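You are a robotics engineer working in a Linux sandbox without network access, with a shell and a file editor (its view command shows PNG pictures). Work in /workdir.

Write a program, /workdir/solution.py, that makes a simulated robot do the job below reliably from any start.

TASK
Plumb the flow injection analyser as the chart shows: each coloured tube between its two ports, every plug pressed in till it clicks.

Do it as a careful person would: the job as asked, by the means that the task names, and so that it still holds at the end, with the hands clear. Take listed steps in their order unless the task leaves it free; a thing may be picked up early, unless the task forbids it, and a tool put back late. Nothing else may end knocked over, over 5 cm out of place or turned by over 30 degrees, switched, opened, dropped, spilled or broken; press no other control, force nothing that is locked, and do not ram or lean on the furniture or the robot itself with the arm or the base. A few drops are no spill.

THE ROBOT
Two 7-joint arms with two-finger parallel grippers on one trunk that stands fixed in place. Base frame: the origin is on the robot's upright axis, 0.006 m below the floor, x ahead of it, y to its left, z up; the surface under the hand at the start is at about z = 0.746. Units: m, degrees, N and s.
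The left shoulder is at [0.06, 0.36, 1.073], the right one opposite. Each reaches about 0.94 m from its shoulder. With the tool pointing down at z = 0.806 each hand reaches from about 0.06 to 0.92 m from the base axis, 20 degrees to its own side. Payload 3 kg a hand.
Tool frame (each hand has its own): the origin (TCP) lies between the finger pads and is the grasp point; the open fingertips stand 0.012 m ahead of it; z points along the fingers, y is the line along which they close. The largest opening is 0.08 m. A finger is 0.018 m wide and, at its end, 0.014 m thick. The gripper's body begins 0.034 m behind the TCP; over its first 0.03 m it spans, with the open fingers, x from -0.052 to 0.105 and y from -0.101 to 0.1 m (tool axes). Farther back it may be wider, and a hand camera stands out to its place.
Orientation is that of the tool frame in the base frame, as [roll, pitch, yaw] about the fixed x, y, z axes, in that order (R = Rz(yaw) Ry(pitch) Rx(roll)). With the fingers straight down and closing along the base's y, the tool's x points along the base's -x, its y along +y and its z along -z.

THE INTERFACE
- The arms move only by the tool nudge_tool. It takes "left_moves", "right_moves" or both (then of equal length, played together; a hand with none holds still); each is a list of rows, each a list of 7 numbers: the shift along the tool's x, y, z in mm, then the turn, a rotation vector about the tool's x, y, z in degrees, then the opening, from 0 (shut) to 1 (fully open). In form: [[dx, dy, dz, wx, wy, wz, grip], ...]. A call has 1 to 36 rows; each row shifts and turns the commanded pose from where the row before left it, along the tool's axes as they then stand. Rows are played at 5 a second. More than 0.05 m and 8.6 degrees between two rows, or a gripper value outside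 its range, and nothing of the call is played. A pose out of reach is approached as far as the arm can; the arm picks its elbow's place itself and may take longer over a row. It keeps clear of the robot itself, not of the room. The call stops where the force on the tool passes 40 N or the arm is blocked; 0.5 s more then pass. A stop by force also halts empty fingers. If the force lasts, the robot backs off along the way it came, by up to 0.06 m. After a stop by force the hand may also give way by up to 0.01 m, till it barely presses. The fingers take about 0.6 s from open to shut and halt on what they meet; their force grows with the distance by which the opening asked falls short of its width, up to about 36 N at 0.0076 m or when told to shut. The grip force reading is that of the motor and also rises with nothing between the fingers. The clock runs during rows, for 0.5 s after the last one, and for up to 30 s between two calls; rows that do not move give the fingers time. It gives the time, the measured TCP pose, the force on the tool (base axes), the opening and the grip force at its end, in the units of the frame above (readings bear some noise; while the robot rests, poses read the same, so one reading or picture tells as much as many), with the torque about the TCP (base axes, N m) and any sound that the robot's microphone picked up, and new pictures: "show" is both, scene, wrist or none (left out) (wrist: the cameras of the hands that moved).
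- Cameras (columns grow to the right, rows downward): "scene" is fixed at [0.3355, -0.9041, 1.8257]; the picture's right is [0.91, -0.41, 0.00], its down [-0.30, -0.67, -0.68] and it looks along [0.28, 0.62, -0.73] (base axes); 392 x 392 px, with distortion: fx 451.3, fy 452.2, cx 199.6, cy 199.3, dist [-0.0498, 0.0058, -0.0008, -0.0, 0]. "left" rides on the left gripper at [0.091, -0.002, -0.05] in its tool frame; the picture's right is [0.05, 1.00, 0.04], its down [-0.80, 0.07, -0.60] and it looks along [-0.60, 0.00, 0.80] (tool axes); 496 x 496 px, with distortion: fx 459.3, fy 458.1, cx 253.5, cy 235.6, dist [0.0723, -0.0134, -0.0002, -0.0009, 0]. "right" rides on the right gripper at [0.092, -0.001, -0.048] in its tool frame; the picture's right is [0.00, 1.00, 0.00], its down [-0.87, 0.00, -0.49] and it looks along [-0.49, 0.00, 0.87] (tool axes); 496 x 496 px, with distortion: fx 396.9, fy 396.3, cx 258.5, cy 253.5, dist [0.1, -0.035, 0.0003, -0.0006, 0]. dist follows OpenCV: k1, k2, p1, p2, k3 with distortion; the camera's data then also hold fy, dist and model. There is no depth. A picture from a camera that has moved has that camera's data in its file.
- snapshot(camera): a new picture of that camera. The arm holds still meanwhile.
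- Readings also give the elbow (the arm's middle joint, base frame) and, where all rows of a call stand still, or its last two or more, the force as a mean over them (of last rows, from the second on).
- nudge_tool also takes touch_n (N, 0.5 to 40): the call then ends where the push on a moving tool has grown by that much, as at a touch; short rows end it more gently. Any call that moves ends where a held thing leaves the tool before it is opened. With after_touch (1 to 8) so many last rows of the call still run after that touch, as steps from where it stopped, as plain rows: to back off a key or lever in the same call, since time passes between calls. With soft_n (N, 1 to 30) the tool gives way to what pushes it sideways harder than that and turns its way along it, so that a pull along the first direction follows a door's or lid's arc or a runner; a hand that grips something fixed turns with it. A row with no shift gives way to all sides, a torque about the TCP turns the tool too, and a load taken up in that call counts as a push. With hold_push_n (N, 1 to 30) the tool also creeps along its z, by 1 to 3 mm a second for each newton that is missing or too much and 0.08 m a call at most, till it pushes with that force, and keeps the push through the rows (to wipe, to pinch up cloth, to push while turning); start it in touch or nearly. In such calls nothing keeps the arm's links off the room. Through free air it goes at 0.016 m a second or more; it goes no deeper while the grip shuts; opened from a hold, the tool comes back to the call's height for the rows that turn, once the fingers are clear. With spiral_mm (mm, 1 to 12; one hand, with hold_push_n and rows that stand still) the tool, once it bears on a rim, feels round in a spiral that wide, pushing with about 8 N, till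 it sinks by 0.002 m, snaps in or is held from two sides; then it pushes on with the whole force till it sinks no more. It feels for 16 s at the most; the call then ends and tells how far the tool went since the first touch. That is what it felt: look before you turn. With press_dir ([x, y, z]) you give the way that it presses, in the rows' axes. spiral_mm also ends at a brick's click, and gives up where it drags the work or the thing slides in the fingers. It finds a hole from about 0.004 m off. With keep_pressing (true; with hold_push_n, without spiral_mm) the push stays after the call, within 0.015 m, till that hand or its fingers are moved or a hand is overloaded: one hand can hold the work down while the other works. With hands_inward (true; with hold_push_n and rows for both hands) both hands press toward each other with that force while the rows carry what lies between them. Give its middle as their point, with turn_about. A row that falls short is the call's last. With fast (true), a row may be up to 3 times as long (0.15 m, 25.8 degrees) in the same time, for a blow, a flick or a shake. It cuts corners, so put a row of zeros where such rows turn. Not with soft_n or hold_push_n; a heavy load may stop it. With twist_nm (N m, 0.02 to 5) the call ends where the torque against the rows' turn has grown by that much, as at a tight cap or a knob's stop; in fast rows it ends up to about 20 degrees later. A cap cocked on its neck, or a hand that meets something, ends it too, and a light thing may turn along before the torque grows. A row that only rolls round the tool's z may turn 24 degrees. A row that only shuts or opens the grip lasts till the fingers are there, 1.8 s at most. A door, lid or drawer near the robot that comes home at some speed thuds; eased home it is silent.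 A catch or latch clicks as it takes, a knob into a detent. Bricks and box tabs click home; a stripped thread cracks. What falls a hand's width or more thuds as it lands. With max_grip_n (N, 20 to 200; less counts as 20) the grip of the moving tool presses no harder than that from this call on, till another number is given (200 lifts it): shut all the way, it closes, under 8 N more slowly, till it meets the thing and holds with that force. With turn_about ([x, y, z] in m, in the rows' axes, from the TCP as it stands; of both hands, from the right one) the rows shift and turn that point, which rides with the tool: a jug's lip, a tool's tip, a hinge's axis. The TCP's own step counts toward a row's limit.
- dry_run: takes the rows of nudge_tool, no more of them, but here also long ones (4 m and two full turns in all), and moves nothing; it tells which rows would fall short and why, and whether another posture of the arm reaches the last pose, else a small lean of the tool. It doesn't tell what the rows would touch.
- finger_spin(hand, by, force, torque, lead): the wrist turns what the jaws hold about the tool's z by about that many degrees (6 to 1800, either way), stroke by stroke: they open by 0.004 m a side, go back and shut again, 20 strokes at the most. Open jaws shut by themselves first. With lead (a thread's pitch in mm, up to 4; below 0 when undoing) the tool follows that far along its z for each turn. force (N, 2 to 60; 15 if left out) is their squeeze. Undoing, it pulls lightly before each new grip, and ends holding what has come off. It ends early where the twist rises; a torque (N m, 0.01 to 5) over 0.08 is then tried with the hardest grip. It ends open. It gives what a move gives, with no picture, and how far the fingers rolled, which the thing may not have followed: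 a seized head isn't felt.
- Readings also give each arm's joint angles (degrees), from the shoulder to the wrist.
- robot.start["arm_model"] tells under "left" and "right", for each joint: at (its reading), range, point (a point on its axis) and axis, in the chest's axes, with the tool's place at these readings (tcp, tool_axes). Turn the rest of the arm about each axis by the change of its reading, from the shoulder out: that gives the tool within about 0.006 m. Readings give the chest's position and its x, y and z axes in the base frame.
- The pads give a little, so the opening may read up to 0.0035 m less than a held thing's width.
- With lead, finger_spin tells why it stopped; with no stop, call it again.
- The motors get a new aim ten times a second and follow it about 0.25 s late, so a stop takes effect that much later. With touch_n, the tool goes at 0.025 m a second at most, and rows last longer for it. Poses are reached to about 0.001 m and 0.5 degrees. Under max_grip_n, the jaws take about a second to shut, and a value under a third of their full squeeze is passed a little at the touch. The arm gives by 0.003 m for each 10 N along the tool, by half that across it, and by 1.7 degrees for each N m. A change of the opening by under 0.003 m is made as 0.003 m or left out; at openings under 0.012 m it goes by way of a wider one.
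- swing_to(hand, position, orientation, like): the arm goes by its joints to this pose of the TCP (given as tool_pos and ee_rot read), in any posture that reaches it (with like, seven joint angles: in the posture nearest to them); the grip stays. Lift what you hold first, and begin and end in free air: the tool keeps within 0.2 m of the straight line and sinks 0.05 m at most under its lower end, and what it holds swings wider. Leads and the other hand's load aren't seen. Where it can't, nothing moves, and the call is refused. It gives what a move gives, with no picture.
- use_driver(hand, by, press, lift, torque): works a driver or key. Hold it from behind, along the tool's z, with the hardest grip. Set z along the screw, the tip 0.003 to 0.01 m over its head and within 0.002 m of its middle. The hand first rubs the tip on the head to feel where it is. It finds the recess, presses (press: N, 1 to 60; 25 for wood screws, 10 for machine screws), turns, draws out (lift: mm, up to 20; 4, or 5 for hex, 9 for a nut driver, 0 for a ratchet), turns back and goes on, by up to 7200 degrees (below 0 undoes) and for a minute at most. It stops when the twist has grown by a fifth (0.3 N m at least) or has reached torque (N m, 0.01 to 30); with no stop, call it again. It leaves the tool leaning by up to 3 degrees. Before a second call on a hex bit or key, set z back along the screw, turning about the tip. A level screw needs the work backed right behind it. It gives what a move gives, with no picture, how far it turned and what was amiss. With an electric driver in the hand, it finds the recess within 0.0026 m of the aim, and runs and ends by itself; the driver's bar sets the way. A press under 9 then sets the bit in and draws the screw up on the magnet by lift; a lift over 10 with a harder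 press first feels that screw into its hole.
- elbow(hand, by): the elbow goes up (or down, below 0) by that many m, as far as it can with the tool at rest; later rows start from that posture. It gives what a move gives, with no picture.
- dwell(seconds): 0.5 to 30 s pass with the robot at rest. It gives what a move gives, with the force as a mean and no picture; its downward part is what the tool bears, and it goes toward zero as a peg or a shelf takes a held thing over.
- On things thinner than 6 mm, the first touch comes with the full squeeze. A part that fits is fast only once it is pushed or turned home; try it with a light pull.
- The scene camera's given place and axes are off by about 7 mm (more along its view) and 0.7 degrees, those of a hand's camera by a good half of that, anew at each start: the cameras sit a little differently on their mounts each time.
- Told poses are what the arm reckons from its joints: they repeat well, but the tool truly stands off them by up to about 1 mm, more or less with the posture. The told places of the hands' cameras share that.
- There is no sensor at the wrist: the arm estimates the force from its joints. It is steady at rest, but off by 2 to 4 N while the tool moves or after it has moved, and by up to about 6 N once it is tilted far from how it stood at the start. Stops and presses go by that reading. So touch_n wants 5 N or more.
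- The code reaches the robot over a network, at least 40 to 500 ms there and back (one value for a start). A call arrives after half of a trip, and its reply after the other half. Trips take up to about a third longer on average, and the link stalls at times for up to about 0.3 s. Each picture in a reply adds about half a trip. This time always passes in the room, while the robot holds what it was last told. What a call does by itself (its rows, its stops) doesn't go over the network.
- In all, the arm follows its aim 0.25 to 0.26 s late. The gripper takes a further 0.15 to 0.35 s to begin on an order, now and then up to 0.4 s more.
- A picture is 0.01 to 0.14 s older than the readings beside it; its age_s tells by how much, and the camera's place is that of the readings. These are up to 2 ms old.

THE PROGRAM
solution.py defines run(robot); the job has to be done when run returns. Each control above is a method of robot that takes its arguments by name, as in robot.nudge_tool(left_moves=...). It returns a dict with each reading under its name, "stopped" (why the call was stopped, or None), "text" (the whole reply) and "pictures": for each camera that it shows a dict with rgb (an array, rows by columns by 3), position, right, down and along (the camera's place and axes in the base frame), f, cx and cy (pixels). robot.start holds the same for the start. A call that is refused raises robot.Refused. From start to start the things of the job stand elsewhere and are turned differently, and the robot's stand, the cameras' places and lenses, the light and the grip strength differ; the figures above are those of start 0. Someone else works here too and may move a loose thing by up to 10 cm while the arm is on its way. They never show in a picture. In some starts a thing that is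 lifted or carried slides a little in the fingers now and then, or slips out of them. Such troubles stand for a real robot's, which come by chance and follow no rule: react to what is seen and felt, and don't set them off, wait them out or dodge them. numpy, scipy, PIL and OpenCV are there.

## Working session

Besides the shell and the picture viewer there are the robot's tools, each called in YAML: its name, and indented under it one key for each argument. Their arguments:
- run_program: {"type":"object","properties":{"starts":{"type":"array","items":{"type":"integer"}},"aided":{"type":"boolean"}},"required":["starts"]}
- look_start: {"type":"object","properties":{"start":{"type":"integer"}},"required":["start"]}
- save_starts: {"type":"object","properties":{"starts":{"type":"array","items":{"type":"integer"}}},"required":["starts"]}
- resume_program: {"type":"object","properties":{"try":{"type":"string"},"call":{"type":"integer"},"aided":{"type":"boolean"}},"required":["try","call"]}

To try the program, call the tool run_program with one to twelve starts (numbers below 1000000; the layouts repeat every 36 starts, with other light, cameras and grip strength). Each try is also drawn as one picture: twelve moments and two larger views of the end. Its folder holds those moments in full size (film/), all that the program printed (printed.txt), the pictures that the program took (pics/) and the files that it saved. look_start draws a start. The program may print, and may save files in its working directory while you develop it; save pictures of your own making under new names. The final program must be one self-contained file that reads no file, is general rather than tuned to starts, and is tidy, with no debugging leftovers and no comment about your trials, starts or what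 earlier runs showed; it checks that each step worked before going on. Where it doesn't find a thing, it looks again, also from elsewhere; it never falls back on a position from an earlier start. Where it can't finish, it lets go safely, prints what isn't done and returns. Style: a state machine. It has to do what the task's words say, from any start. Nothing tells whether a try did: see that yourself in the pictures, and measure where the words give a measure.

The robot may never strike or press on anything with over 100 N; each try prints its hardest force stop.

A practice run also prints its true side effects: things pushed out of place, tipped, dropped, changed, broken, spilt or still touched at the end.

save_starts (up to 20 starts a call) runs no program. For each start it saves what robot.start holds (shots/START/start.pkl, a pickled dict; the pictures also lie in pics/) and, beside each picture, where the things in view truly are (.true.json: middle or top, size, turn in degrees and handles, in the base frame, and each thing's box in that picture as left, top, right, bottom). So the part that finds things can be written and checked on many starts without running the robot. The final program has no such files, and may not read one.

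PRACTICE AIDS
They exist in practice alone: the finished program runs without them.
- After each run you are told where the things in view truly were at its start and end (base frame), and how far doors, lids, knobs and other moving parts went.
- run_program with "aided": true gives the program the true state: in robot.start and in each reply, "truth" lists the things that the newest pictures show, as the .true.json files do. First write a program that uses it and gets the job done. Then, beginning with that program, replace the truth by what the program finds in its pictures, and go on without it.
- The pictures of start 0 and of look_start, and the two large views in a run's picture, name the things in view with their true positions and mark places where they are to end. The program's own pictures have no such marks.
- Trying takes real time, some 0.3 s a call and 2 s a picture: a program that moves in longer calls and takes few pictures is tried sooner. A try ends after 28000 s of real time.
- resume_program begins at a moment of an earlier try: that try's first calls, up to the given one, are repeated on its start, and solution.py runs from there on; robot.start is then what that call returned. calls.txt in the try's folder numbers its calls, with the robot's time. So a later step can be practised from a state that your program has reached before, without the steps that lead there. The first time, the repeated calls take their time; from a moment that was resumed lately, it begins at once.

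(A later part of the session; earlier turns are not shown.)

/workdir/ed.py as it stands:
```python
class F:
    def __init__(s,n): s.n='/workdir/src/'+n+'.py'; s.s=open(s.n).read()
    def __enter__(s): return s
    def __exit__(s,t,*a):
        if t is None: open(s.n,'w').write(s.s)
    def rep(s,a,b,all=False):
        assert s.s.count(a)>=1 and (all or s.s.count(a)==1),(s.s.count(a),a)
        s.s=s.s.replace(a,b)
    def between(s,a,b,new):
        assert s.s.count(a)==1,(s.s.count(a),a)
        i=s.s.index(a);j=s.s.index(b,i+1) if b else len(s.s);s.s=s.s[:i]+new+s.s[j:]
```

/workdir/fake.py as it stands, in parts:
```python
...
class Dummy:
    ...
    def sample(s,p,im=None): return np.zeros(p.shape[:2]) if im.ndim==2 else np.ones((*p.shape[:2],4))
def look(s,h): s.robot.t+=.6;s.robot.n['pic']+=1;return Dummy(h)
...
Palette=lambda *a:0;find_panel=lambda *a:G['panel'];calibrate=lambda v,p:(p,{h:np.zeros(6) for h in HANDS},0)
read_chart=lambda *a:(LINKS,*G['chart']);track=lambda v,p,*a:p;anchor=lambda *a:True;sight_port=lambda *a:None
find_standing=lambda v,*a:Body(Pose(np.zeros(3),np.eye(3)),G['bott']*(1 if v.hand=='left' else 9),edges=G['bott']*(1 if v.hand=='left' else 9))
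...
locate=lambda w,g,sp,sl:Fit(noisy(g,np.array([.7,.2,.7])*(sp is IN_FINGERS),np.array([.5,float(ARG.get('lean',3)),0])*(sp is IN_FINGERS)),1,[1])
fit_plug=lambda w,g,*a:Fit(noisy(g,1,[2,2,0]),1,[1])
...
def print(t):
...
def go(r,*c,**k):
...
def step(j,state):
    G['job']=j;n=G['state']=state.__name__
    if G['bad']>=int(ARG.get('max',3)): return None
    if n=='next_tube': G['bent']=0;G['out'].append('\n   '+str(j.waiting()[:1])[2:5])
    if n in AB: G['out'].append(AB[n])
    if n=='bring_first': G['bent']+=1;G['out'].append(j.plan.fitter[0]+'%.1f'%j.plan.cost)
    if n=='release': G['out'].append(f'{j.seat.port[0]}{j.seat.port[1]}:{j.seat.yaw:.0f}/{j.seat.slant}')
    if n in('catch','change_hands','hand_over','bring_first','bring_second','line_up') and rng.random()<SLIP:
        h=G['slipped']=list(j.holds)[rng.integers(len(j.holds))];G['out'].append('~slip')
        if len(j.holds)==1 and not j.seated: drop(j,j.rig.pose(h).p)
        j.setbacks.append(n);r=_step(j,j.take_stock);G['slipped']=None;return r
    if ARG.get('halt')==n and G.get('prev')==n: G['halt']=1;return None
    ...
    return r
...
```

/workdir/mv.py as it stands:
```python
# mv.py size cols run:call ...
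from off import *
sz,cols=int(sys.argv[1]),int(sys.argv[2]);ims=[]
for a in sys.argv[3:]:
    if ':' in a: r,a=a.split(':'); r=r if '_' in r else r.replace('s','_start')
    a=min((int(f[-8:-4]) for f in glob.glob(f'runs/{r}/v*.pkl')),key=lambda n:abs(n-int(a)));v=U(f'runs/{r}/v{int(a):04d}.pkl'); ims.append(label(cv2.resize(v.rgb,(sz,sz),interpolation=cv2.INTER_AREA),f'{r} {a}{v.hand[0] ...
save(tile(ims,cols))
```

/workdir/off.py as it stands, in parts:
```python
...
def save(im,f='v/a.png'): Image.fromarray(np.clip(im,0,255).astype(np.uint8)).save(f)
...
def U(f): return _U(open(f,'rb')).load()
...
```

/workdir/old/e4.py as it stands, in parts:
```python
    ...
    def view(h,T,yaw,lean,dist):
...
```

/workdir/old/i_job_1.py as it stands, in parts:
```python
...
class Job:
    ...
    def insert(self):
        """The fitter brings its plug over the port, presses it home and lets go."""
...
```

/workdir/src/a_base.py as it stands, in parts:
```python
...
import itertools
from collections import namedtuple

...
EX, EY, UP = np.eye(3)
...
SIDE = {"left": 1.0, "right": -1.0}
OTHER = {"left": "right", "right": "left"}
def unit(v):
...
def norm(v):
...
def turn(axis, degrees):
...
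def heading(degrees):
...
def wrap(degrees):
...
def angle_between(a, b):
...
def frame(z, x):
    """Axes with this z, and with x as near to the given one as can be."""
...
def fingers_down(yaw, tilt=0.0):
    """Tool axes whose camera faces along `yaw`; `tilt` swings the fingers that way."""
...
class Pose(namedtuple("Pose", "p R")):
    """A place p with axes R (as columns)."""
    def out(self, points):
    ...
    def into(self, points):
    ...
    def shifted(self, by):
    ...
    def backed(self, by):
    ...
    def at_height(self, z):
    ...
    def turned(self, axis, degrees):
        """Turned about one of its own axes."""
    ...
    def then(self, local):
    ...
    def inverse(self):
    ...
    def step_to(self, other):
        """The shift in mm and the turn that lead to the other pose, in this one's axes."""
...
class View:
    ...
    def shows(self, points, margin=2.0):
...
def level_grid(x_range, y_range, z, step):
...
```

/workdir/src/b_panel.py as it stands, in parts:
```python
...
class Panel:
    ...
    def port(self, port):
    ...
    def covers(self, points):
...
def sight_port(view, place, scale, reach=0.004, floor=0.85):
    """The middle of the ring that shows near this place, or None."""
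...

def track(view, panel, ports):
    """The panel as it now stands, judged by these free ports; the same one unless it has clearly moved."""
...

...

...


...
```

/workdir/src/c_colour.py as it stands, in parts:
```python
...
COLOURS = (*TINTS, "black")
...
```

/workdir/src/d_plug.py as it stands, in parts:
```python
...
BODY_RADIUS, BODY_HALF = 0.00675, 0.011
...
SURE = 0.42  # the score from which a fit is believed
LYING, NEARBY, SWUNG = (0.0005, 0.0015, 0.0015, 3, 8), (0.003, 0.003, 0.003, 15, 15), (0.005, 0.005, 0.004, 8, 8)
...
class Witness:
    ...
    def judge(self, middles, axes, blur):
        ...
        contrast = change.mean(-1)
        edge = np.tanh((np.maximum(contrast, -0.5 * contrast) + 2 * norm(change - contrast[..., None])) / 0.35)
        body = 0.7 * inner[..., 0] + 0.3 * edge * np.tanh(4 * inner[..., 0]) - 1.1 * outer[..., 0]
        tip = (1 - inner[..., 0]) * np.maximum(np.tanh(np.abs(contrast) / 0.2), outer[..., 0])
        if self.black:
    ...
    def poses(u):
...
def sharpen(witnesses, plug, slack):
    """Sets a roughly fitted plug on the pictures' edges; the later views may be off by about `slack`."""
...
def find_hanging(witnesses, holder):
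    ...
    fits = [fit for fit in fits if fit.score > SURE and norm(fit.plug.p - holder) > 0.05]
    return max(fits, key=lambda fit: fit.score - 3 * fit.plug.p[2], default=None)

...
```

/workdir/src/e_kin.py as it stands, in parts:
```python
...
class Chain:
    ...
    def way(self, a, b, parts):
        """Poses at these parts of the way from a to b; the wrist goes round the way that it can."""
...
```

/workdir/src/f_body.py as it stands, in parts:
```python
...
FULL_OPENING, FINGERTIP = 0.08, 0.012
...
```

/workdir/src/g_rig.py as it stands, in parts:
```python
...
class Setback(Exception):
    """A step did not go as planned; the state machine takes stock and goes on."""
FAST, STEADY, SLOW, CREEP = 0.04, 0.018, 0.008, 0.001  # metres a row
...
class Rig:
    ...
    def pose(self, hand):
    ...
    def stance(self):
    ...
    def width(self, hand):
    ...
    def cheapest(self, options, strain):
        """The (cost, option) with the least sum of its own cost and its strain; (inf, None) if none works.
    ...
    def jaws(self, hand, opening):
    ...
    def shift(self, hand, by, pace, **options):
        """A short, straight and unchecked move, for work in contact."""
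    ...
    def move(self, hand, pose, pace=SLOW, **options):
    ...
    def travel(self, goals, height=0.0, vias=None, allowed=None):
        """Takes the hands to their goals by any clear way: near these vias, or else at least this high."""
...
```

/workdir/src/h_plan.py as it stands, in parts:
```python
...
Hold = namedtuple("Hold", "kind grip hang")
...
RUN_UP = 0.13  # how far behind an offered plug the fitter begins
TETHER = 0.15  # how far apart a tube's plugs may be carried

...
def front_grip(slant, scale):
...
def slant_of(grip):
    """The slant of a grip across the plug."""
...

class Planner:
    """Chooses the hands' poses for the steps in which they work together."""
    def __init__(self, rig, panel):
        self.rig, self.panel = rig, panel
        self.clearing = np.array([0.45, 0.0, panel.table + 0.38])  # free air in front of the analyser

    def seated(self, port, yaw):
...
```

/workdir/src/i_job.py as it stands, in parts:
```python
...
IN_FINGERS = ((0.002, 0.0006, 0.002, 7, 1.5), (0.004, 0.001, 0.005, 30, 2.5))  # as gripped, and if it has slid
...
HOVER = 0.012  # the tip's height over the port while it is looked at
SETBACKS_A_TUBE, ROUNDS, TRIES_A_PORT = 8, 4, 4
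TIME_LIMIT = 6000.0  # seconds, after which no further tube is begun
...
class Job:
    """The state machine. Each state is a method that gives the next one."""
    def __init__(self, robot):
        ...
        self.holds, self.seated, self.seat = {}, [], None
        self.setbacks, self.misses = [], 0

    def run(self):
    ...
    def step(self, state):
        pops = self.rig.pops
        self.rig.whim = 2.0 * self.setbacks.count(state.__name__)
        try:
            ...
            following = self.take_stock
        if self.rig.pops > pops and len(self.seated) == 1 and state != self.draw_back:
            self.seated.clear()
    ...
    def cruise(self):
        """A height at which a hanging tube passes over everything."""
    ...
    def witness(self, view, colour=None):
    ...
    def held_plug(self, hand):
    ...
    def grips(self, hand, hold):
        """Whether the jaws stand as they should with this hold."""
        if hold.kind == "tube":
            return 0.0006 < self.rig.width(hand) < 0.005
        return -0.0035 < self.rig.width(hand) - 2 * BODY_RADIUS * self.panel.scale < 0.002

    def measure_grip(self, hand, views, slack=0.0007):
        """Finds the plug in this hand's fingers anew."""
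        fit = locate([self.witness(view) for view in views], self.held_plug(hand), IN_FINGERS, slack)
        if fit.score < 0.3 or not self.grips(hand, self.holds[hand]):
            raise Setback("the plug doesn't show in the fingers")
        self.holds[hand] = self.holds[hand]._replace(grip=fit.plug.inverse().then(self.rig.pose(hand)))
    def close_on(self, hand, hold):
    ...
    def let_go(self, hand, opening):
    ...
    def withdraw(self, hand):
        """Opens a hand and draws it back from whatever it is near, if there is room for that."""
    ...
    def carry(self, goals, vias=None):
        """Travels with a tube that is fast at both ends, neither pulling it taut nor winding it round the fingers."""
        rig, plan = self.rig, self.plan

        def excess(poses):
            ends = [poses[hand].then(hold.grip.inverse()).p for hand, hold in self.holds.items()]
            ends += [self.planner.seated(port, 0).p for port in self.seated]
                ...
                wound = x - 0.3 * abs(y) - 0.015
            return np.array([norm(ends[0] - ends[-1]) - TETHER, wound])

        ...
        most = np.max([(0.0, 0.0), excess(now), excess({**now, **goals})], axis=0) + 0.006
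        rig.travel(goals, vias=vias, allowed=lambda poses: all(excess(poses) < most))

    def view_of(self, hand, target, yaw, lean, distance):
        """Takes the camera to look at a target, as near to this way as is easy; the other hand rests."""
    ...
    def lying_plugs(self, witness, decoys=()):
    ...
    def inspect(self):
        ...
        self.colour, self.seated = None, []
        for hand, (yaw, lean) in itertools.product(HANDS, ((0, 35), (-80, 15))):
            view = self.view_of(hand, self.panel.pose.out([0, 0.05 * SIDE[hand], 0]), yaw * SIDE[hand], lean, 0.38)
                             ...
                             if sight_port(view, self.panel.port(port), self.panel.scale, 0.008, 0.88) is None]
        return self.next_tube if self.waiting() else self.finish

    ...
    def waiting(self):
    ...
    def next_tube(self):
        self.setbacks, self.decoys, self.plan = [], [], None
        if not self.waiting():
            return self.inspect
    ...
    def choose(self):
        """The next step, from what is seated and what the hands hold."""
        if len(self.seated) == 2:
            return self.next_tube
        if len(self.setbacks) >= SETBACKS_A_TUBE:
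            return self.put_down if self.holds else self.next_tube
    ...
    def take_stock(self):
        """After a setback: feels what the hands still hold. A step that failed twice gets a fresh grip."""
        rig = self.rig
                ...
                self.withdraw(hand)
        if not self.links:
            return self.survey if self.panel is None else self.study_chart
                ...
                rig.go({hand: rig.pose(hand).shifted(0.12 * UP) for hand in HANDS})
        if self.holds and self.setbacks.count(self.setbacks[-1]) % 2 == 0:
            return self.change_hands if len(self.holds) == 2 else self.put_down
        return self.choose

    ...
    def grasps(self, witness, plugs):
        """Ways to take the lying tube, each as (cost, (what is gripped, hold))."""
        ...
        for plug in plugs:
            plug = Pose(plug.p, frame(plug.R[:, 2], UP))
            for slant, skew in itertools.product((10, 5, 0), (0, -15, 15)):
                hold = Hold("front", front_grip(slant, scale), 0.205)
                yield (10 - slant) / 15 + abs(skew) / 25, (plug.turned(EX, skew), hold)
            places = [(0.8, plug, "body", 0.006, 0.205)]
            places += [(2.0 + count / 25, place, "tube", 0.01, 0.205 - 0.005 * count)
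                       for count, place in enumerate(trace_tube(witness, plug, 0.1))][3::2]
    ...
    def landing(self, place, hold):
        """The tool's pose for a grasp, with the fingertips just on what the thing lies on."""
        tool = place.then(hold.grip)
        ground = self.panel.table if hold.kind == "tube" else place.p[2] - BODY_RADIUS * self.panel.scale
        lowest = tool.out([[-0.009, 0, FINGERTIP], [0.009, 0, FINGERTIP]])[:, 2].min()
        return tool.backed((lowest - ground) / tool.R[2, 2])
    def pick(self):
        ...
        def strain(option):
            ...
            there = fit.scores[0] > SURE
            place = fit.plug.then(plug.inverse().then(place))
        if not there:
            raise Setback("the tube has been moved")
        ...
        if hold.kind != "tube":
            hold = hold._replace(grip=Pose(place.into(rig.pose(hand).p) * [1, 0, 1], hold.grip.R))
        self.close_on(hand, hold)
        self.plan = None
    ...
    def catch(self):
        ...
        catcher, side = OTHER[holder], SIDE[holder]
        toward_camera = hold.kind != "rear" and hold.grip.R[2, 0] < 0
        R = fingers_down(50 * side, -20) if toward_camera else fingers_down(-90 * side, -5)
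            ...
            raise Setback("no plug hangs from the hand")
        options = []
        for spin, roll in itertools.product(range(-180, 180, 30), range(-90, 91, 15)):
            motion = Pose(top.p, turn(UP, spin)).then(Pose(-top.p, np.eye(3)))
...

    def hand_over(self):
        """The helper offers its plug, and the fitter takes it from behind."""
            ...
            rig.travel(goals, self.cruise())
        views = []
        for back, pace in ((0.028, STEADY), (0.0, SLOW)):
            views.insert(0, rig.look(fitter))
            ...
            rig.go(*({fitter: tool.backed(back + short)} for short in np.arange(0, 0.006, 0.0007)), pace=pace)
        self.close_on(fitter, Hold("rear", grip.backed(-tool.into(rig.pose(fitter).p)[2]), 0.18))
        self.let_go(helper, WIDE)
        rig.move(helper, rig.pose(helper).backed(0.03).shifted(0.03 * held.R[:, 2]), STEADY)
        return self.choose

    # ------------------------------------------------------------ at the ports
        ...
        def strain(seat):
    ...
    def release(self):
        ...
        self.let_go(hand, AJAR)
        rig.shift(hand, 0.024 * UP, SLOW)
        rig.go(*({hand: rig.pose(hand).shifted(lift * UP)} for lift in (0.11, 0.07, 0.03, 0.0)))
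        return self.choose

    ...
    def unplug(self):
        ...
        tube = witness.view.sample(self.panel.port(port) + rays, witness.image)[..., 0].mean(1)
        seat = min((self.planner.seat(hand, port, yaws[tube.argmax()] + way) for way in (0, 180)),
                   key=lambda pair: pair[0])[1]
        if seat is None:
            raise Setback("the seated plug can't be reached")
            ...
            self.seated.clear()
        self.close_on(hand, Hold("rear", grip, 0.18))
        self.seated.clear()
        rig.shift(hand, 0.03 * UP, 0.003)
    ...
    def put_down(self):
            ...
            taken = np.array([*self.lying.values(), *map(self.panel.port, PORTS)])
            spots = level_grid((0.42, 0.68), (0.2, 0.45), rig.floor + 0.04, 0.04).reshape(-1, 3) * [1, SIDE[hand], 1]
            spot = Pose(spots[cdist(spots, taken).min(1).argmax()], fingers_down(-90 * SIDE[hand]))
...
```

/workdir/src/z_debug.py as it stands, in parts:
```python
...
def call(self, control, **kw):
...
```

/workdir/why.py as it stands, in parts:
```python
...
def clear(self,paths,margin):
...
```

View /workdir/v/a.png

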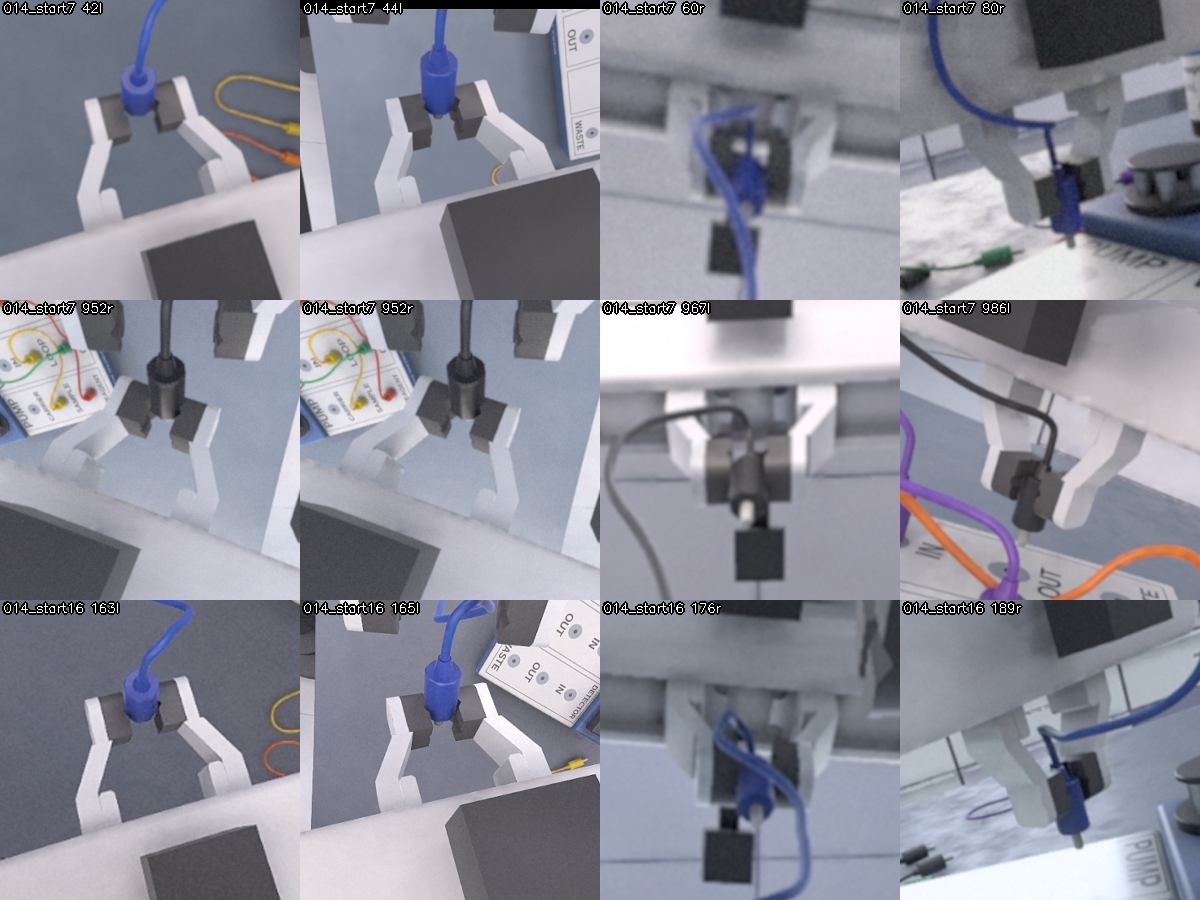

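```bash
cd /workdir && export OMP_NUM_THREADS=1 && python - <<'E'
from ed import F
with F('a_base') as f:
    f.rep("from collections import namedtuple","from collections import Counter, namedtuple")
with F('b_panel') as f:
    f.rep('''def track(view, panel, ports):''','''def shows_empty(view, place, scale):
    """Whether a port's dark bore shows. From straight above a seated plug looks much alike, so that doesn't count."""
    middle = sight_port(view, place, scale, 0.008, 0.88)
    if middle is None or angle_between(view.eye.p - place, UP) < 12:
        return False
    circle = np.array([heading(angle) for angle in range(0, 360, 20)])
    bore, ring = view.sample(middle + np.multiply.outer([0.0008, 0.005], circle)).mean(-1)
    return bore.mean() < 0.7 * np.percentile(ring, 20)


def track(view, panel, ports):''')
with F('d_plug') as f:
    f.rep('''        edge = np.tanh((np.maximum(contrast, -0.5 * contrast) + 2 * norm(change - contrast[..., None])) / 0.35)
''','''        tint = 2 * norm(change - contrast[..., None])
        edge = np.tanh((np.maximum(contrast, -0.5 * contrast) + tint) / 0.35)
''')
    f.rep("np.maximum(np.tanh(np.abs(contrast) / 0.2), outer[..., 0])","np.maximum(np.tanh((np.abs(contrast) + tint) / 0.25), 0.8 * outer[..., 0])")
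    f.rep("key=lambda fit: fit.score - 3 * fit.plug.p[2], default=None)","key=lambda fit: fit.score - 3 * fit.plug.backed(-0.02).p[2], default=None)")
with F('h_plan') as f:
    f.rep('''        self.clearing = np.array([0.45, 0.0, panel.table + 0.38])  # free air in front of the analyser
''','''        ahead = np.clip(panel.pose.p[0] - 0.18, 0.45, 0.53)
        self.clearing = np.array([ahead, 0.0, panel.table + 0.38])  # free air in front of the analyser
''')
with F('i_job') as f:
    f.rep("SETBACKS_A_TUBE, ROUNDS, TRIES_A_PORT = 8, 4, 4","SETBACKS_A_TUBE, ROUNDS, TRIES_A_STEP, TRIES_A_PORT = 12, 4, 3, 4")
    f.rep('''        self.setbacks, self.misses = [], 0
''','''        self.setbacks, self.streaks, self.misses = [], Counter(), 0
''')
    f.between('''        pops = self.rig.pops
''','''        if self.rig.pops > pops''','''        name, pops = state.__name__, self.rig.pops
        self.rig.whim = 1.5 * self.setbacks.count(name)
        try:
            following = state()
            self.streaks[name] = 0
        except Setback as setback:
            print(f"{self.colour or 'analyser'}, {name}: {setback}")
            self.setbacks.append(name)
            self.streaks[name] += 1
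            following = self.take_stock
''')
    f.rep("return 0.0006 < self.rig.width(hand) < 0.005","return 0.0003 < self.rig.width(hand) < 0.006")
    f.rep('''    def measure_grip(self''','''    def check_grips(self):
        if not all(self.grips(hand, hold) for hand, hold in self.holds.items()):
            raise Setback("the tube has slipped")

    def measure_grip(self''')
    f.rep('''        fit = locate([self.witness(view) for view in views], self.held_plug(hand), IN_FINGERS, slack)
        if fit.score < 0.3 or not self.grips(hand, self.holds[hand]):
''','''        self.check_grips()
        fit = locate([self.witness(view) for view in views], self.held_plug(hand), IN_FINGERS, slack)
        if fit.score < 0.3:
''')
    f.rep('''        rig, plan = self.rig, self.plan

        def excess(poses):''','''        rig, plan = self.rig, self.plan
        tether = min(TETHER, *(hold.hang - 0.03 for hold in self.holds.values()))

        def excess(poses):''')
    f.rep("norm(ends[0] - ends[-1]) - TETHER, wound","norm(ends[0] - ends[-1]) - tether, wound")
    f.rep('''allowed=lambda poses: all(excess(poses) < most))
''','''allowed=lambda poses: all(excess(poses) < most))
        self.check_grips()
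''')
    f.between('''        for hand, (yaw, lean) in itertools.product(HANDS, ((0, 35), (-80, 15))):''','''        return self.next_tube if self.waiting()''','''        views = [self.view_of(hand, self.panel.pose.out([0, 0.05 * SIDE[hand], 0]), yaw * SIDE[hand], lean, 0.38)
                 for hand in HANDS for yaw, lean in ((0, 35), (-80, 30))]
        for seated in self.progress.values():
            seated[:] = [port for port in seated
                         if sum(shows_empty(view, self.panel.port(port), self.panel.scale) for view in views) < 2]
''')
    f.rep('''        self.setbacks, self.decoys, self.plan = [], [], None
''','''        self.setbacks, self.streaks, self.decoys, self.plan = [], Counter(), [], None
''')
    f.rep('''        if len(self.seated) == 2:
            return self.next_tube
        if len(self.setbacks) >= SETBACKS_A_TUBE:''','''        self.check_grips()
        if len(self.seated) == 2:
            return self.next_tube
        if len(self.setbacks) >= SETBACKS_A_TUBE:''')
    f.between('''        """After a setback: feels what''','''        if not self.links:''','''        """After a setback: feels what the hands still hold. A step that keeps failing gets a fresh grip."""
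        rig = self.rig
        rig.call("dwell", seconds=1.0)
        for hand in sorted(HANDS, key=rig.width):
            if hand in self.holds and self.grips(hand, self.holds[hand]):
                continue
            if list(self.holds) == [hand] and self.grips(hand, self.holds[hand]._replace(kind="tube")):
                self.holds[hand] = self.holds[hand]._replace(kind="tube")
            else:
                self.withdraw(hand)
''')
    f.rep('''        if self.holds and self.setbacks.count(self.setbacks[-1]) % 2 == 0:
            return self.change_hands if len(self.holds) == 2 else self.put_down
''','''        if self.holds and max(self.streaks.values()) >= TRIES_A_STEP:
            self.streaks.clear()
            return self.put_down
''')
    # pick
    f.rep('''            plug = Pose(plug.p, frame(plug.R[:, 2], UP))
            for slant, skew in itertools.product((10, 5, 0), (0, -15, 15)):
                hold = Hold("front", front_grip(slant, scale), 0.205)''','''            plug = levelled(plug)
            for slant, skew in itertools.product((10, 5, 0), (0, -15, 15)):
                hold = Hold("front", front_grip(slant, scale), TUBE_LENGTH)''')
    f.rep('''(0.8, plug, "body", 0.006, 0.205)''','''(0.8, plug, "body", 0.006, TUBE_LENGTH)''')
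    f.rep('''0.01, 0.205 - 0.005 * count)''','''0.01, TUBE_LENGTH - 0.005 * (count + 2))''')
    f.rep('''        ground = self.panel.table if hold.kind == "tube" else place.p[2] - BODY_RADIUS * self.panel.scale
''','''        ground = max(self.panel.z if self.panel.covers(place.p) else self.panel.table, place.p[2] - 0.014)
''')
    f.rep('''            place = fit.plug.then(plug.inverse().then(place))
''','''            place, plug = levelled(fit.plug).then(levelled(plug).inverse().then(place)), fit.plug
''')
    f.rep('''            hold = hold._replace(grip=Pose(place.into(rig.pose(hand).p) * [1, 0, 1], hold.grip.R))
''','''            place = place.turned(EY, np.degrees(np.arcsin(plug.R[2, 2])))
            grip = place.inverse().then(rig.pose(hand))
            hold = hold._replace(grip=Pose(grip.p * [1, 0, 1], grip.R))
''')
    # catch
    f.rep('''toward_camera = hold.kind != "rear" and hold.grip.R[2, 0] < 0''','''toward_camera = outlet(hold)[0] > 0''')
    f.between('''        options = []
        for spin, roll in itertools.product(range(-180, 180, 30)''','''    def hand_over(self):''','''        plug, skew, poses = self.plan_catch(holder, fit.plug, ready, grip)
        rig.travel({**poses, catcher: poses[catcher].backed(0.1)})
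        plug = self.sight_hanging(catcher, poses[catcher].backed(0.04), plug)
        rig.move(catcher, plug.turned(EX, skew).then(grip))
        self.close_on(catcher, Hold("front", grip, TUBE_LENGTH))
        return self.choose

    def plan_catch(self, holder, hanging, ready, grip):
        """Where the holder best brings the hanging plug, the grip's skew, and both hands' poses then."""
        rig, catcher, top = self.rig, OTHER[holder], self.rig.pose(holder)
        easy = heading(100 * SIDE[holder]) - 0.3 * UP
        options = []
        for spin, roll, part in itertools.product(range(-180, 180, 30), range(-90, 91, 15), (0, 1)):
            motion = Pose(top.p, turn(UP, spin)).then(Pose(-top.p, np.eye(3)))
            motion = motion.shifted(part * (ready.p + 0.02 * UP - motion.out(hanging.p)))
            plug = motion.then(hanging)
            plug = Pose(plug.p, frame(plug.R[:, 2], -ready.R[:, 2])).turned(UP, roll)
            for skew in (0, -12, 12):
                tool = plug.turned(EX, skew).then(grip)
                cost = abs(spin) / 50 + abs(skew) / 30 + part / 2 + norm(ready.step_to(tool)[3:]) / 40
                if tool.R[2, 2] < 0.3 and angle_between(tool.R[:, 2], easy) < 50:
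                    options.append((cost, (plug, skew, {holder: motion.then(top), catcher: tool})))
        best = rig.cheapest(options, lambda option: max(
            rig.strain({**option[2], catcher: option[2][catcher].backed(back)}) for back in (0.0, 0.1)))[1]
        if best is None:
            raise Setback("the hanging plug can't be reached")
        return best

    def sight_hanging(self, hand, near, guess):
        """The hanging plug's pose, seen from beside this pose and from it; the views agree once it hangs still."""
        for _ in range(3):
            witnesses = []
            for asides in ((0.045, -0.045, 0.0), (0.0,)):
                self.rig.go(*({hand: near.shifted(aside * SIDE[hand] * near.R[:, 1])} for aside in asides))
                witnesses.insert(0, self.witness(self.rig.look(hand)))
            fit = fit_plug(witnesses, guess, SWUNG, 4)
            if fit.scores[0] > SURE and min(fit.scores) > max(fit.scores) - 0.3:
                return sharpen(witnesses, fit.plug, 0.0007)
        raise Setback("the hanging plug has swung away")

    def side_by_side(self, holder, wanted):
        """Stops that bring the hand that caught the lower plug round to these poses, shifted into the clearing."""
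        rig, catcher = self.rig, OTHER[holder]
        place = self.planner.clearing - 0.04 * UP - 0.06 * SIDE[holder] * EY
        goals = {hand: pose.shifted(place - wanted[catcher].p) for hand, pose in wanted.items()}
        drop = rig.pose(holder).p[2] - rig.pose(catcher).p[2]
        if drop < 0.08:
            return [rig.stance().poses, goals]
        halfway = {hand: rig.chains[hand].way(rig.pose(hand), pose, 0.5)[0] for hand, pose in goals.items()}
        aside = unit((wanted[catcher].p - wanted[holder].p) * [1, 1, 0]) - 0.5 * UP
        halfway[catcher] = Pose(halfway[holder].p + min(0.62 * self.holds[holder].hang, 0.12) * aside,
                                halfway[catcher].R)
        return [halfway, goals]

    def change_hands(self):
        """The hand that caught the lower plug lifts it, and the first hand lets its end down."""
        rig = self.rig
        (holder, hold), (catcher, _) = self.holds.items()
        side, options = SIDE[holder], []
        apart, rise = (np.interp(hold.hang, (0.1, 0.2), ends) for ends in ((0.075, 0.115), (-0.025, 0.04)))
        for spin, lower in itertools.product(range(-150, 151, 30), (0.0, 0.025)):
            wanted = {holder: Pose(np.zeros(3), turn(UP, spin) @ rig.pose(holder).R),
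                      catcher: Pose(np.array([0.0, -apart * side, rise - lower]), fingers_down(75 * side, 60))}
            astray = angle_between(wanted[holder].out(outlet(hold)), -side * EY)
            options.append((abs(spin) / 80 + (astray / 60) ** 2 + 20 * lower, self.side_by_side(holder, wanted)))
        stops = rig.cheapest(options, lambda stops: rig.strain(stops[-1], 0.04))[1]
        if stops is None:
            raise Setback("the hands can't stand side by side")
        self.carry(stops[-1], stops[:-1])
        self.let_go(holder, 0.04)
        rig.travel({holder: rig.pose(holder).shifted([0, 0.1 * side, 0.07]),
                    catcher: rig.pose(catcher).at_height(self.cruise())})
        return self.choose

''')
    f.between('''        views = []
        for back, pace in ((0.028, STEADY)''','''        self.close_on(fitter, Hold("rear"''','''        far = rig.look(fitter)
        tool = self.sight_offered([far], plug).then(grip)
        # Coming in from above, the palm lays the tube down on the side away from the camera.
        rig.go(*({fitter: tool.backed(0.1).shifted(above * tool.R[:, 0])} for above in (0.08, 0.05, 0.025, 0.0)))
        rig.go(*({fitter: tool.backed(back)} for back in (0.025, 0.04, 0.06)), pace=0.012)
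        tool = self.sight_offered([rig.look(fitter), far], plug).then(grip)
        *aside, behind = tool.into(rig.pose(fitter).p)
        if norm(aside) > -0.15 * behind:
            rig.move(fitter, tool.backed(-0.8 * behind))
        rig.go(*({fitter: tool.backed(short)} for short in np.arange(0, 0.006, 0.0007)), pace=SLOW)
''')
    f.rep('''0.03 * held.R[:, 2]), STEADY)
        return self.choose
''','''0.03 * plug.R[:, 2]), STEADY)
        return self.choose

    def sight_offered(self, views, planned):
        """The offered plug's pose, if it is near enough to the planned one."""
        self.measure_grip(self.plan.helper, views)
        held = self.held_plug(self.plan.helper)
        if angle_between(held.R[:, 2], planned.R[:, 2]) > 12:
            raise Setback("the plug has turned in the fingers")
        return Pose(held.p, frame(held.R[:, 2], planned.R[:, 0]))
''')
    f.rep('''        rig.shift(hand, 0.024 * UP, SLOW)
''','''        rig.shift(hand, 0.024 * UP, SLOW)
        rig.jaws(hand, 0.04)
''')
    f.rep('''        seat = min((self.planner.seat(hand, port, yaws[tube.argmax()] + way) for way in (0, 180)),
                   key=lambda pair: pair[0])[1]
''','''        facing = yaws[tube.argmax()]
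        seat = min((self.planner.seat(hand, port, facing + way) for way in (0, 180)), key=lambda pair: pair[0])[1]
''')
    f.rep('''        self.close_on(hand, Hold("rear", grip, 0.18))
''','''        self.close_on(hand, Hold("rear" if abs(wrap(seat.yaw - facing)) < 50 else "body", grip, 0.18))
''')
    f.rep("level_grid((0.42, 0.68), (0.2, 0.45)","level_grid((0.54, 0.72), (0.2, 0.45)")
with F('h_plan') as f:
    f.rep('''TETHER = 0.15''','''TUBE_LENGTH = 0.215  # how far a plug hangs under the hand that holds the other
TETHER = 0.15''')
    f.rep('''class Planner:''','''def outlet(hold):
    """The side, in the tool's axes, on which the tube leaves the fingers."""
    return EX if hold.grip.R[2, 0] < -0.5 else -EX


def levelled(plug):
    return Pose(plug.p, frame(plug.R[:, 2] * [1, 1, 0], UP))


class Planner:''')
E
python - <<'E'
exec(open('off.py').read())
import collections
o=collections.defaultdict(list)
for run in sorted(glob.glob('runs/014*')):
    F=U(run+'/fits.pkl');S=sorted(int(f[-8:-4]) for f in glob.glob(run+'/s[0-9]*.pkl'))
    for x in F:
        if x['kind']=='hang' and x['fit'].score>.55:
            st=U(f"{run}/s{max(s for s in S if s<x['views'][1][0]):04d}.pkl")[0];(h,hold),=st['holds'].items()
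            o[hold.kind].append(x['top'][2]-x['fit'].plug.p[2]-(hold.hang if hold.kind=='tube' else 0))
            if hold.kind=='tube': o['tubehang'].append(hold.hang)
for k,v in o.items(): print(k,len(v),np.percentile(v,[0,10,50,90,100]).round(3))
E
(timeout 560 python t_hang.py hang '014s7' 014s16 > v/h2.txt 2>&1 & timeout 500 python fake.py 0 1 7 v > v/f1.txt 2>&1; wait); cat v/h2.txt; cut -c1-200 v/f1.txt | head -40
```

```text
rear 37 [0.139 0.147 0.165 0.177 0.182]
tube 15 [-0.111 -0.018  0.004  0.009  0.017]
tubehang 15 [0.12  0.12  0.13  0.182 0.19 ]
front 19 [0.181 0.192 0.217 0.242 0.253]
body 1 [0.181 0.181 0.181 0.181 0.181]
014s16:13 blu [-1.  4.  3.] 1 20 [0.79 0.74] | 014s16:17 blu [1. 3. 2.] 3 33 [0.82 0.81] | 014s7:5 blu [-0.  3.  4.] -7 31 [0.76 0.73] | 014s7:23 blu [-0.  3.  2.] -4 32 [0.72 0.68] | 014s7:55 gre [ 0. -3.  3.] 0 7 [0.89 0.91] | 
 26 [[0.75, 1.49, 4.05, 5.21], [0.15, 2.4, 5.97, 7.41], [0.72, 0.81, 0.93, 0.95], [0.59, 0.78, 0.93, 0.95]]
Traceback (most recent call last):
  File "/workdir/fake.py", line 109, in play
    try: Job(f).run()
         ~~~~~~~~~~^^
  File "/workdir/src/i_job.py", line 27, in run
    state = self.step(state)
  File "/workdir/fake.py", line 96, in step
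    t=time.process_time();r=_step(j,state);G['cpu'][n]+=time.process_time()-t
                            ~~~~~^^^^^^^^^
  File "/workdir/src/i_job.py", line 33, in step
    following = state()
  File "/workdir/src/i_job.py", line 415, in catch
    plug = self.sight_hanging(catcher, poses[catcher].backed(0.04), plug)
  File "/workdir/src/i_job.py", line 450, in sight_hanging
    return sharpen(witnesses, fit.plug, 0.0007)
  File "/workdir/src/d_plug.py", line 171, in sharpen
    edges = [witness.edges(posed(x), reach) for witness in witnesses]
             ^^^^^^^^^^^^^
AttributeError: 'Dummy' object has no attribute 'edges'
0 [  0.67  -0.04   0.79 -19.2 ] sim 113 cpu 2 {'call': 32, 'pic': 21, 'dev': 4, 'swing': 5} 
   blu se PK HO CA
{}
1 [ 0.63  0.12  0.78 -0.31] sim 66 cpu 5 {'call': 16, 'dev': 2, 'swing': 3, 'pic': 16} 
   blu se PK !the tube can't be reac[358][([0.22, -0.18, -0.04], 15), ([0.2, -0.14, -0.04], 16)]! PK !the tube can't be reac[358][([0.22, -0.18, -0.04], 15), ([0.2, -0.14, -0.04], 16)]! PK !the tube c
Traceback (most recent call last):
  File "/workdir/fake.py", line 109, in play
    try: Job(f).run()
         ~~~~~~~~~~^^
  File "/workdir/src/i_job.py", line 27, in run
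    state = self.step(state)
  File "/workdir/fake.py", line 96, in step
    t=time.process_time();r=_step(j,state);G['cpu'][n]+=time.process_time()-t
                            ~~~~~^^^^^^^^^
  File "/workdir/src/i_job.py", line 33, in step
    following = state()
  File "/workdir/src/i_job.py", line 415, in catch
    plug = self.sight_hanging(catcher, poses[catcher].backed(0.04), plug)
  File "/workdir/src/i_job.py", line 450, in sight_hanging
    return sharpen(witnesses, fit.plug, 0.0007)
  File "/workdir/src/d_plug.py", line 171, in sharpen
```

```bash
cd /workdir && export OMP_NUM_THREADS=1 && sed -i 's/sight_port=lambda \*a:None/shows_empty=lambda *a:False;sharpen=lambda w,p,s:p/; s/j.setbacks.append(n);r=/j.setbacks.append(n);j.streaks[n]+=1;r=/' fake.py && sed 's#/workdir/src/#/workdir/old/src_014/#' off.py > v/off_old.py && sed "s#open('off.py')#open('v/off_old.py')#; s/shows_empty=/sight_port=lambda *a:None;shows_empty=/" fake.py > v/fake_old.py && (timeout 100 python v/fake_old.py 1 | cut -c1-200 & timeout 300 python fake.py 0 7 v | cut -c1-200; wait)
```

```text
1 [ 0.63  0.12  0.78 -0.31] sim 1246 cpu 16 {'call': 590, 'dev': 4, 'swing': 48, 'pic': 141}
0 [  0.67  -0.04   0.79 -19.2 ] sim 1303 cpu 13 {'call': 630, 'pic': 145, 'dev': 7, 'swing': 37} 
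   blu se PK HO CA B1 l1.7 OK 00:-75/0 HO B2 OK 10:41/0  
   yel PK HO CA B1 l1.4 OK 01:-75/0 HO B2 OK 11:56/0  
   red PK CA CH HO CA B1 l3.2 OK 02:-75/0 HO B2 OK 21:60/0  
   gre PK HO CA B1 r1.6 OK 20:75/0 HO B2 OK 12:-54/0  
   ora PK CA CH HO CA B1 r3.1 OK 30:75/0 HO B2 OK 22:-54/0  
   pur PK CA CH CA CH HO CA B1 r4.7 OK 40:75/0 HO B2 OK 31:-59/0  
   bla PK HO CA B1 r1.6 OK 41:75/0 HO B2 OK 42:-19/0 
{'next_tube': 2, 'pick': 2, 'hand_over': 2, 'catch': 3, 'bring_first': 1, 'bring_second': 1}
7 [ 0.67  0.01  0.79 18.94] sim 1200 cpu 11 {'call': 589, 'pic': 129, 'dev': 6, 'swing': 37} 
   blu se PK HO CA B1 l2.9 OK 00:-75/0 HO B2 OK 10:64/0  
   yel PK HO CA B1 l2.1 OK 11:-75/0 HO B2 OK 01:-71/0  
   red PK HO CA B1 r1.4 OK 21:75/0 HO B2 OK 02:-51/0  
   gre PK HO CA B1 r1.8 OK 20:75/0 HO B2 OK 12:-16/0  
   ora PK HO CA B1 l2.8 OK 30:-75/0 HO B2 OK 22:-16/0  
   pur PK HO CA B1 r1.7 OK 40:75/0 HO B2 OK 31:-35/0  
   bla PK HO CA B1 r1.8 OK 41:75/0 HO B2 OK 42:19/0 
{'next_tube': 1, 'pick': 2, 'hand_over': 2, 'catch': 2, 'bring_first': 1, 'bring_second': 1}
```

```bash
cd /workdir && export OMP_NUM_THREADS=1 && for s in 1 16 22; do python lg.py 014s$s 29 42 | grep -E "look|touch" | cut -c1-60,150-260; done; python mv.py 400 3 014s1:32 014s16:34 014s22:32; python -c "
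import pickle;print(sorted(pickle.load(open('v/lay.pkl','rb'))),sorted(pickle.load(open('v/rooms.pkl','rb'))),sorted(pickle.load(open('v/panels.pkl','rb'))))"; ls shots | tr '\n' ' '
```

```text
#29 look left
#30 look right
#32 look right fit0 lying v[32] 1.03 [0.74] d=[0. 0. 0.] lea 0. 0.] lean=[0. 0.] tilt 85.9 TRUE err [-0.4 -0. -0.1] tilt 90
#35 look right
#37 7 {'touch_n': 6} ["stopped in row 7 (right hand): the fo  | r [.753 -.100 .753] y133 t10.0 F[-0.8,0.7,0.3] w.0252
#30 look left
#31 look right
#33 look right fit0 lying v[33] 1.15 [0.86] d=[0. 0. 0.] lea0. 0.] lean=[0. -0.] tilt 87.1 TRUE err [0.2 -0.5 0.1] tilt 90
#37 look right
#39 7 {'touch_n': 6} ["stopped in row 7 (right hand): the fo  | r [.803 -.163 .742] y205 t.2 F[0.9,0.6,0.2] w.0252
#29 look right
#31 look right fit0 lying v[31] 1.04 [0.75] d=[0. 0. 0.] lea0. 0.] lean=[0. 0.] tilt 86.7 TRUE err [-0.5 -2.1 -0.9] tilt 90
#35 look right
#37 7 {'touch_n': 6} ["stopped in row 7 (right hand): the fo  | r [.786 -.354 .744] y191 t.3 F[-0.7,1.0,-0.5] w.0252
[0, 1, 2, 3, 5, 6, 7, 9, 15, 16, 20, 22] [0, 1, 3, 5, 6, 7, 9, 15, 16, 20, 22] [0, 1, 2, 3, 5, 6, 7, 8, 9, 10, 11, 12, 14, 15, 16, 19, 20, 22]
0 1 10 11 12 13 14 15 16 17 18 19 2 20 21 22 23 3 4 5 6 7 8 9 
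```

View /workdir/v/a.png

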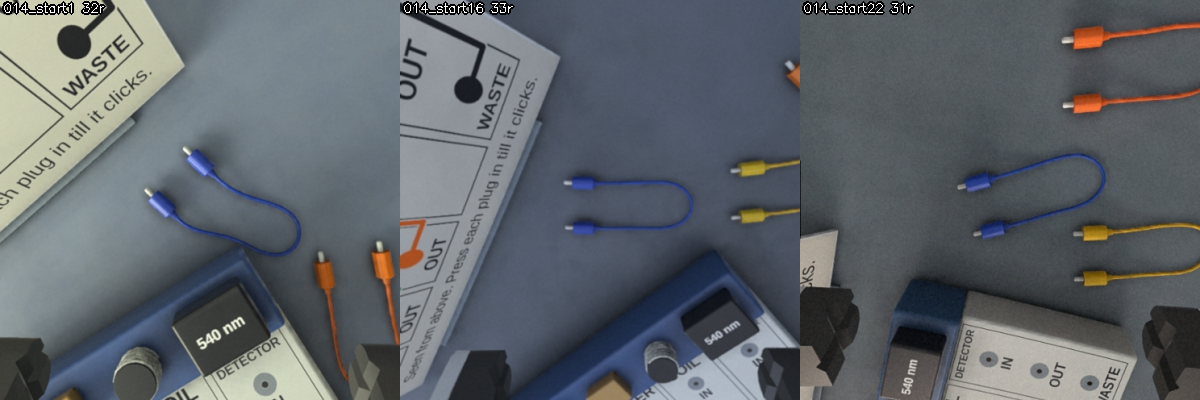

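```bash
cd /workdir && export OMP_NUM_THREADS=1 && cat > t_pk.py <<'E'
# t_pk.py run:call (state at pick)...
exec(open('off.py').read())
import collections
for a in sys.argv[1:]:
    r,n=a.split(':');run='runs/'+r.replace('s','_start');j=Job.__new__(Job);d,name=U(f'{run}/s{int(n):04d}.pkl');j.__dict__.update(d)
    vn=min(k for k in (int(f[-8:-4]) for f in glob.glob(run+'/v*.pkl')) if k>int(n));v=U(f'{run}/v{vn:04d}.pkl');far=j.witness(v)
    plugs=[f.plug for f in j.lying_plugs(far)];G=list(j.grasps(far,plugs));t=time.time()
    for hand in HANDS:
        ok=sorted(((c+s,g) for c,g in G for s in [j.rig.strain({hand:j.landing(*g)},.025)] if s<np.inf),key=lambda x:x[0])
        print(a,name,hand,len(G),dict(collections.Counter(g[1].kind for c,g in ok)),[(round(c,1),g[1].kind,round(slant_of(g[1].grip))) for c,g in ok[:3]],round(time.time()-t))
E
python t_pk.py 014s1:30 014s16:31 014s22:29 014s16:410 014s0:603 014s22:270
```

```text
014s1:30 pick left 498 {} [] 2
014s1:30 pick right 498 {'tube': 8} [(4.5, 'tube', -30), (5.0, 'tube', 10), (5.0, 'tube', 150)] 3
014s16:31 pick left 498 {} [] 2
014s16:31 pick right 498 {'body': 4, 'tube': 77} [(3.0, 'body', -15), (3.1, 'tube', 0), (3.2, 'body', -30)] 3
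014s22:29 pick left 498 {} [] 1
014s22:29 pick right 498 {'body': 10, 'tube': 276} [(3.0, 'body', -15), (3.2, 'body', -170), (3.4, 'tube', 0)] 3
014s16:410 pick left 498 {'tube': 32} [(4.5, 'tube', -30), (4.8, 'tube', -30), (4.9, 'tube', -30)] 2
014s16:410 pick right 498 {'body': 9, 'tube': 326, 'front': 2} [(2.7, 'body', -15), (2.9, 'body', 180), (2.9, 'tube', 0)] 3
014s0:603 pick left 498 {'body': 24, 'tube': 342} [(2.1, 'body', -15), (2.1, 'body', -15), (2.4, 'body', -170)] 1
014s0:603 pick right 498 {} [] 3
014s22:270 pick left 498 {} [] 1
014s22:270 pick right 498 {'front': 8, 'body': 16, 'tube': 321} [(2.0, 'front', 5), (2.0, 'front', 0), (2.1, 'body', 0)] 3
```

```bash
cd /workdir && export OMP_NUM_THREADS=1 && cat >> t_pk.py <<'E'
        if ok and 'C' in os.environ:
            for ys,z in((range(9,29,3),FINGERTIP),(range(11,29,3),.007)):
                soles=np.array([[(x,y*w,z) for x in range(-9,10,3) for y in ys] for w in(-1,1)])*[.001,.001,1]
                im={c:j.witness(v,c).image[...,0] for c in COLOURS}
                for kind in('body','tube'):
                    g=next((g for c,g in ok if g[1].kind==kind),None)
                    if g: print('   ',kind,{c:round(12*x,1) for c in COLOURS for x in [float(v.sample(j.landing(*g).out(soles),im[c]).mean())] if x>.004},end='')
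                print()
E
C=1 python t_pk.py 014s16:31 014s22:29 014s16:410 014s0:603 014s22:270 | grep -v "{} \[\]" | cut -c1-150
```

```text
014s16:31 pick right 498 {'body': 4, 'tube': 77} [(3.0, 'body', -15), (3.1, 'tube', 0), (3.2, 'body', -30)] 3
    body {'blue': 0.6, 'black': 1.1}    tube {}
    body {'black': 1.3}    tube {}
014s22:29 pick right 498 {'body': 10, 'tube': 276} [(3.0, 'body', -15), (3.2, 'body', -170), (3.4, 'tube', 0)] 3
    body {'blue': 0.4, 'black': 4.3}    tube {}
    body {'black': 4.4}    tube {}
014s16:410 pick left 498 {'tube': 32} [(4.5, 'tube', -30), (4.8, 'tube', -30), (4.9, 'tube', -30)] 2
    tube {'red': 0.2, 'orange': 0.4, 'black': 0.1}
    tube {}
014s16:410 pick right 498 {'body': 9, 'tube': 326, 'front': 2} [(2.7, 'body', -15), (2.9, 'body', 180), (2.9, 'tube', 0)] 3
    body {'yellow': 0.2, 'black': 0.5}    tube {}
    body {'black': 0.3}    tube {}
014s0:603 pick left 498 {'body': 24, 'tube': 342} [(2.1, 'body', -15), (2.1, 'body', -15), (2.4, 'body', -170)] 1
    body {'purple': 0.2, 'black': 4.2}    tube {'black': 0.8}
    body {'black': 3.9}    tube {'black': 0.5}
014s22:270 pick right 498 {'front': 8, 'body': 16, 'tube': 321} [(2.0, 'front', 5), (2.0, 'front', 0), (2.1, 'body', 0)] 3
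    body {'yellow': 1.0, 'black': 7.0}    tube {'black': 0.6}
    body {'black': 7.8}    tube {'black': 0.4}
```

```bash
cd /workdir && export OMP_NUM_THREADS=1 && sed -i 's/im={c:j.witness(v,c).image\[...,0\] for c in COLOURS}/im={c:np.float32(ndimage.white_tophat(j.witness(v,c).image[...,0],27)>.5) for c in COLOURS};save(np.hstack([v.rgb,np.dstack([255*np.max(list(im.values()),0)]*3)]),f"v\/c{n}.png")/' t_pk.py && C=1 python t_pk.py 014s16:31 014s22:29 014s0:603 014s22:270 014s22:1255| grep -v "{} \[\]" | cut -c1-150; python - <<'E'
from PIL import Image
import numpy as np
Image.fromarray(np.hstack([np.array(Image.open(f'v/c{n}.png').resize((600,300))) for n in (270,1255)])).save('v/a.png')
E
```

```text
014s16:31 pick right 498 {'body': 4, 'tube': 77} [(3.0, 'body', -15), (3.1, 'tube', 0), (3.2, 'body', -30)] 3
    body {'blue': 0.6, 'black': 0.9}    tube {}
    body {'black': 1.0}    tube {}
014s22:29 pick right 498 {'body': 10, 'tube': 276} [(3.0, 'body', -15), (3.2, 'body', -170), (3.4, 'tube', 0)] 3
    body {'blue': 0.5, 'black': 1.5}    tube {}
    body {'black': 1.1}    tube {}
014s0:603 pick left 498 {'body': 24, 'tube': 342} [(2.1, 'body', -15), (2.1, 'body', -15), (2.4, 'body', -170)] 1
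    body {'purple': 0.1, 'black': 2.3}    tube {}
    body {'black': 1.1}    tube {}
014s22:270 pick right 498 {'front': 8, 'body': 16, 'tube': 321} [(2.0, 'front', 5), (2.0, 'front', 0), (2.1, 'body', 0)] 3
    body {'yellow': 1.0, 'black': 0.8}    tube {}
    body {'black': 0.8}    tube {}
014s22:1255 pick left 354 {'front': 18, 'body': 37, 'tube': 196} [(0.8, 'front', 10), (0.8, 'front', 10), (1.1, 'front', 5)] 1
    body {'black': 1.1}    tube {}
    body {'black': 0.6}    tube {}
014s22:1255 pick right 354 {'body': 2, 'tube': 100} [(3.4, 'body', -30), (3.6, 'tube', -15), (3.6, 'tube', -15)] 2
    body {'black': 1.3}    tube {}
    body {'black': 0.8}    tube {}
```

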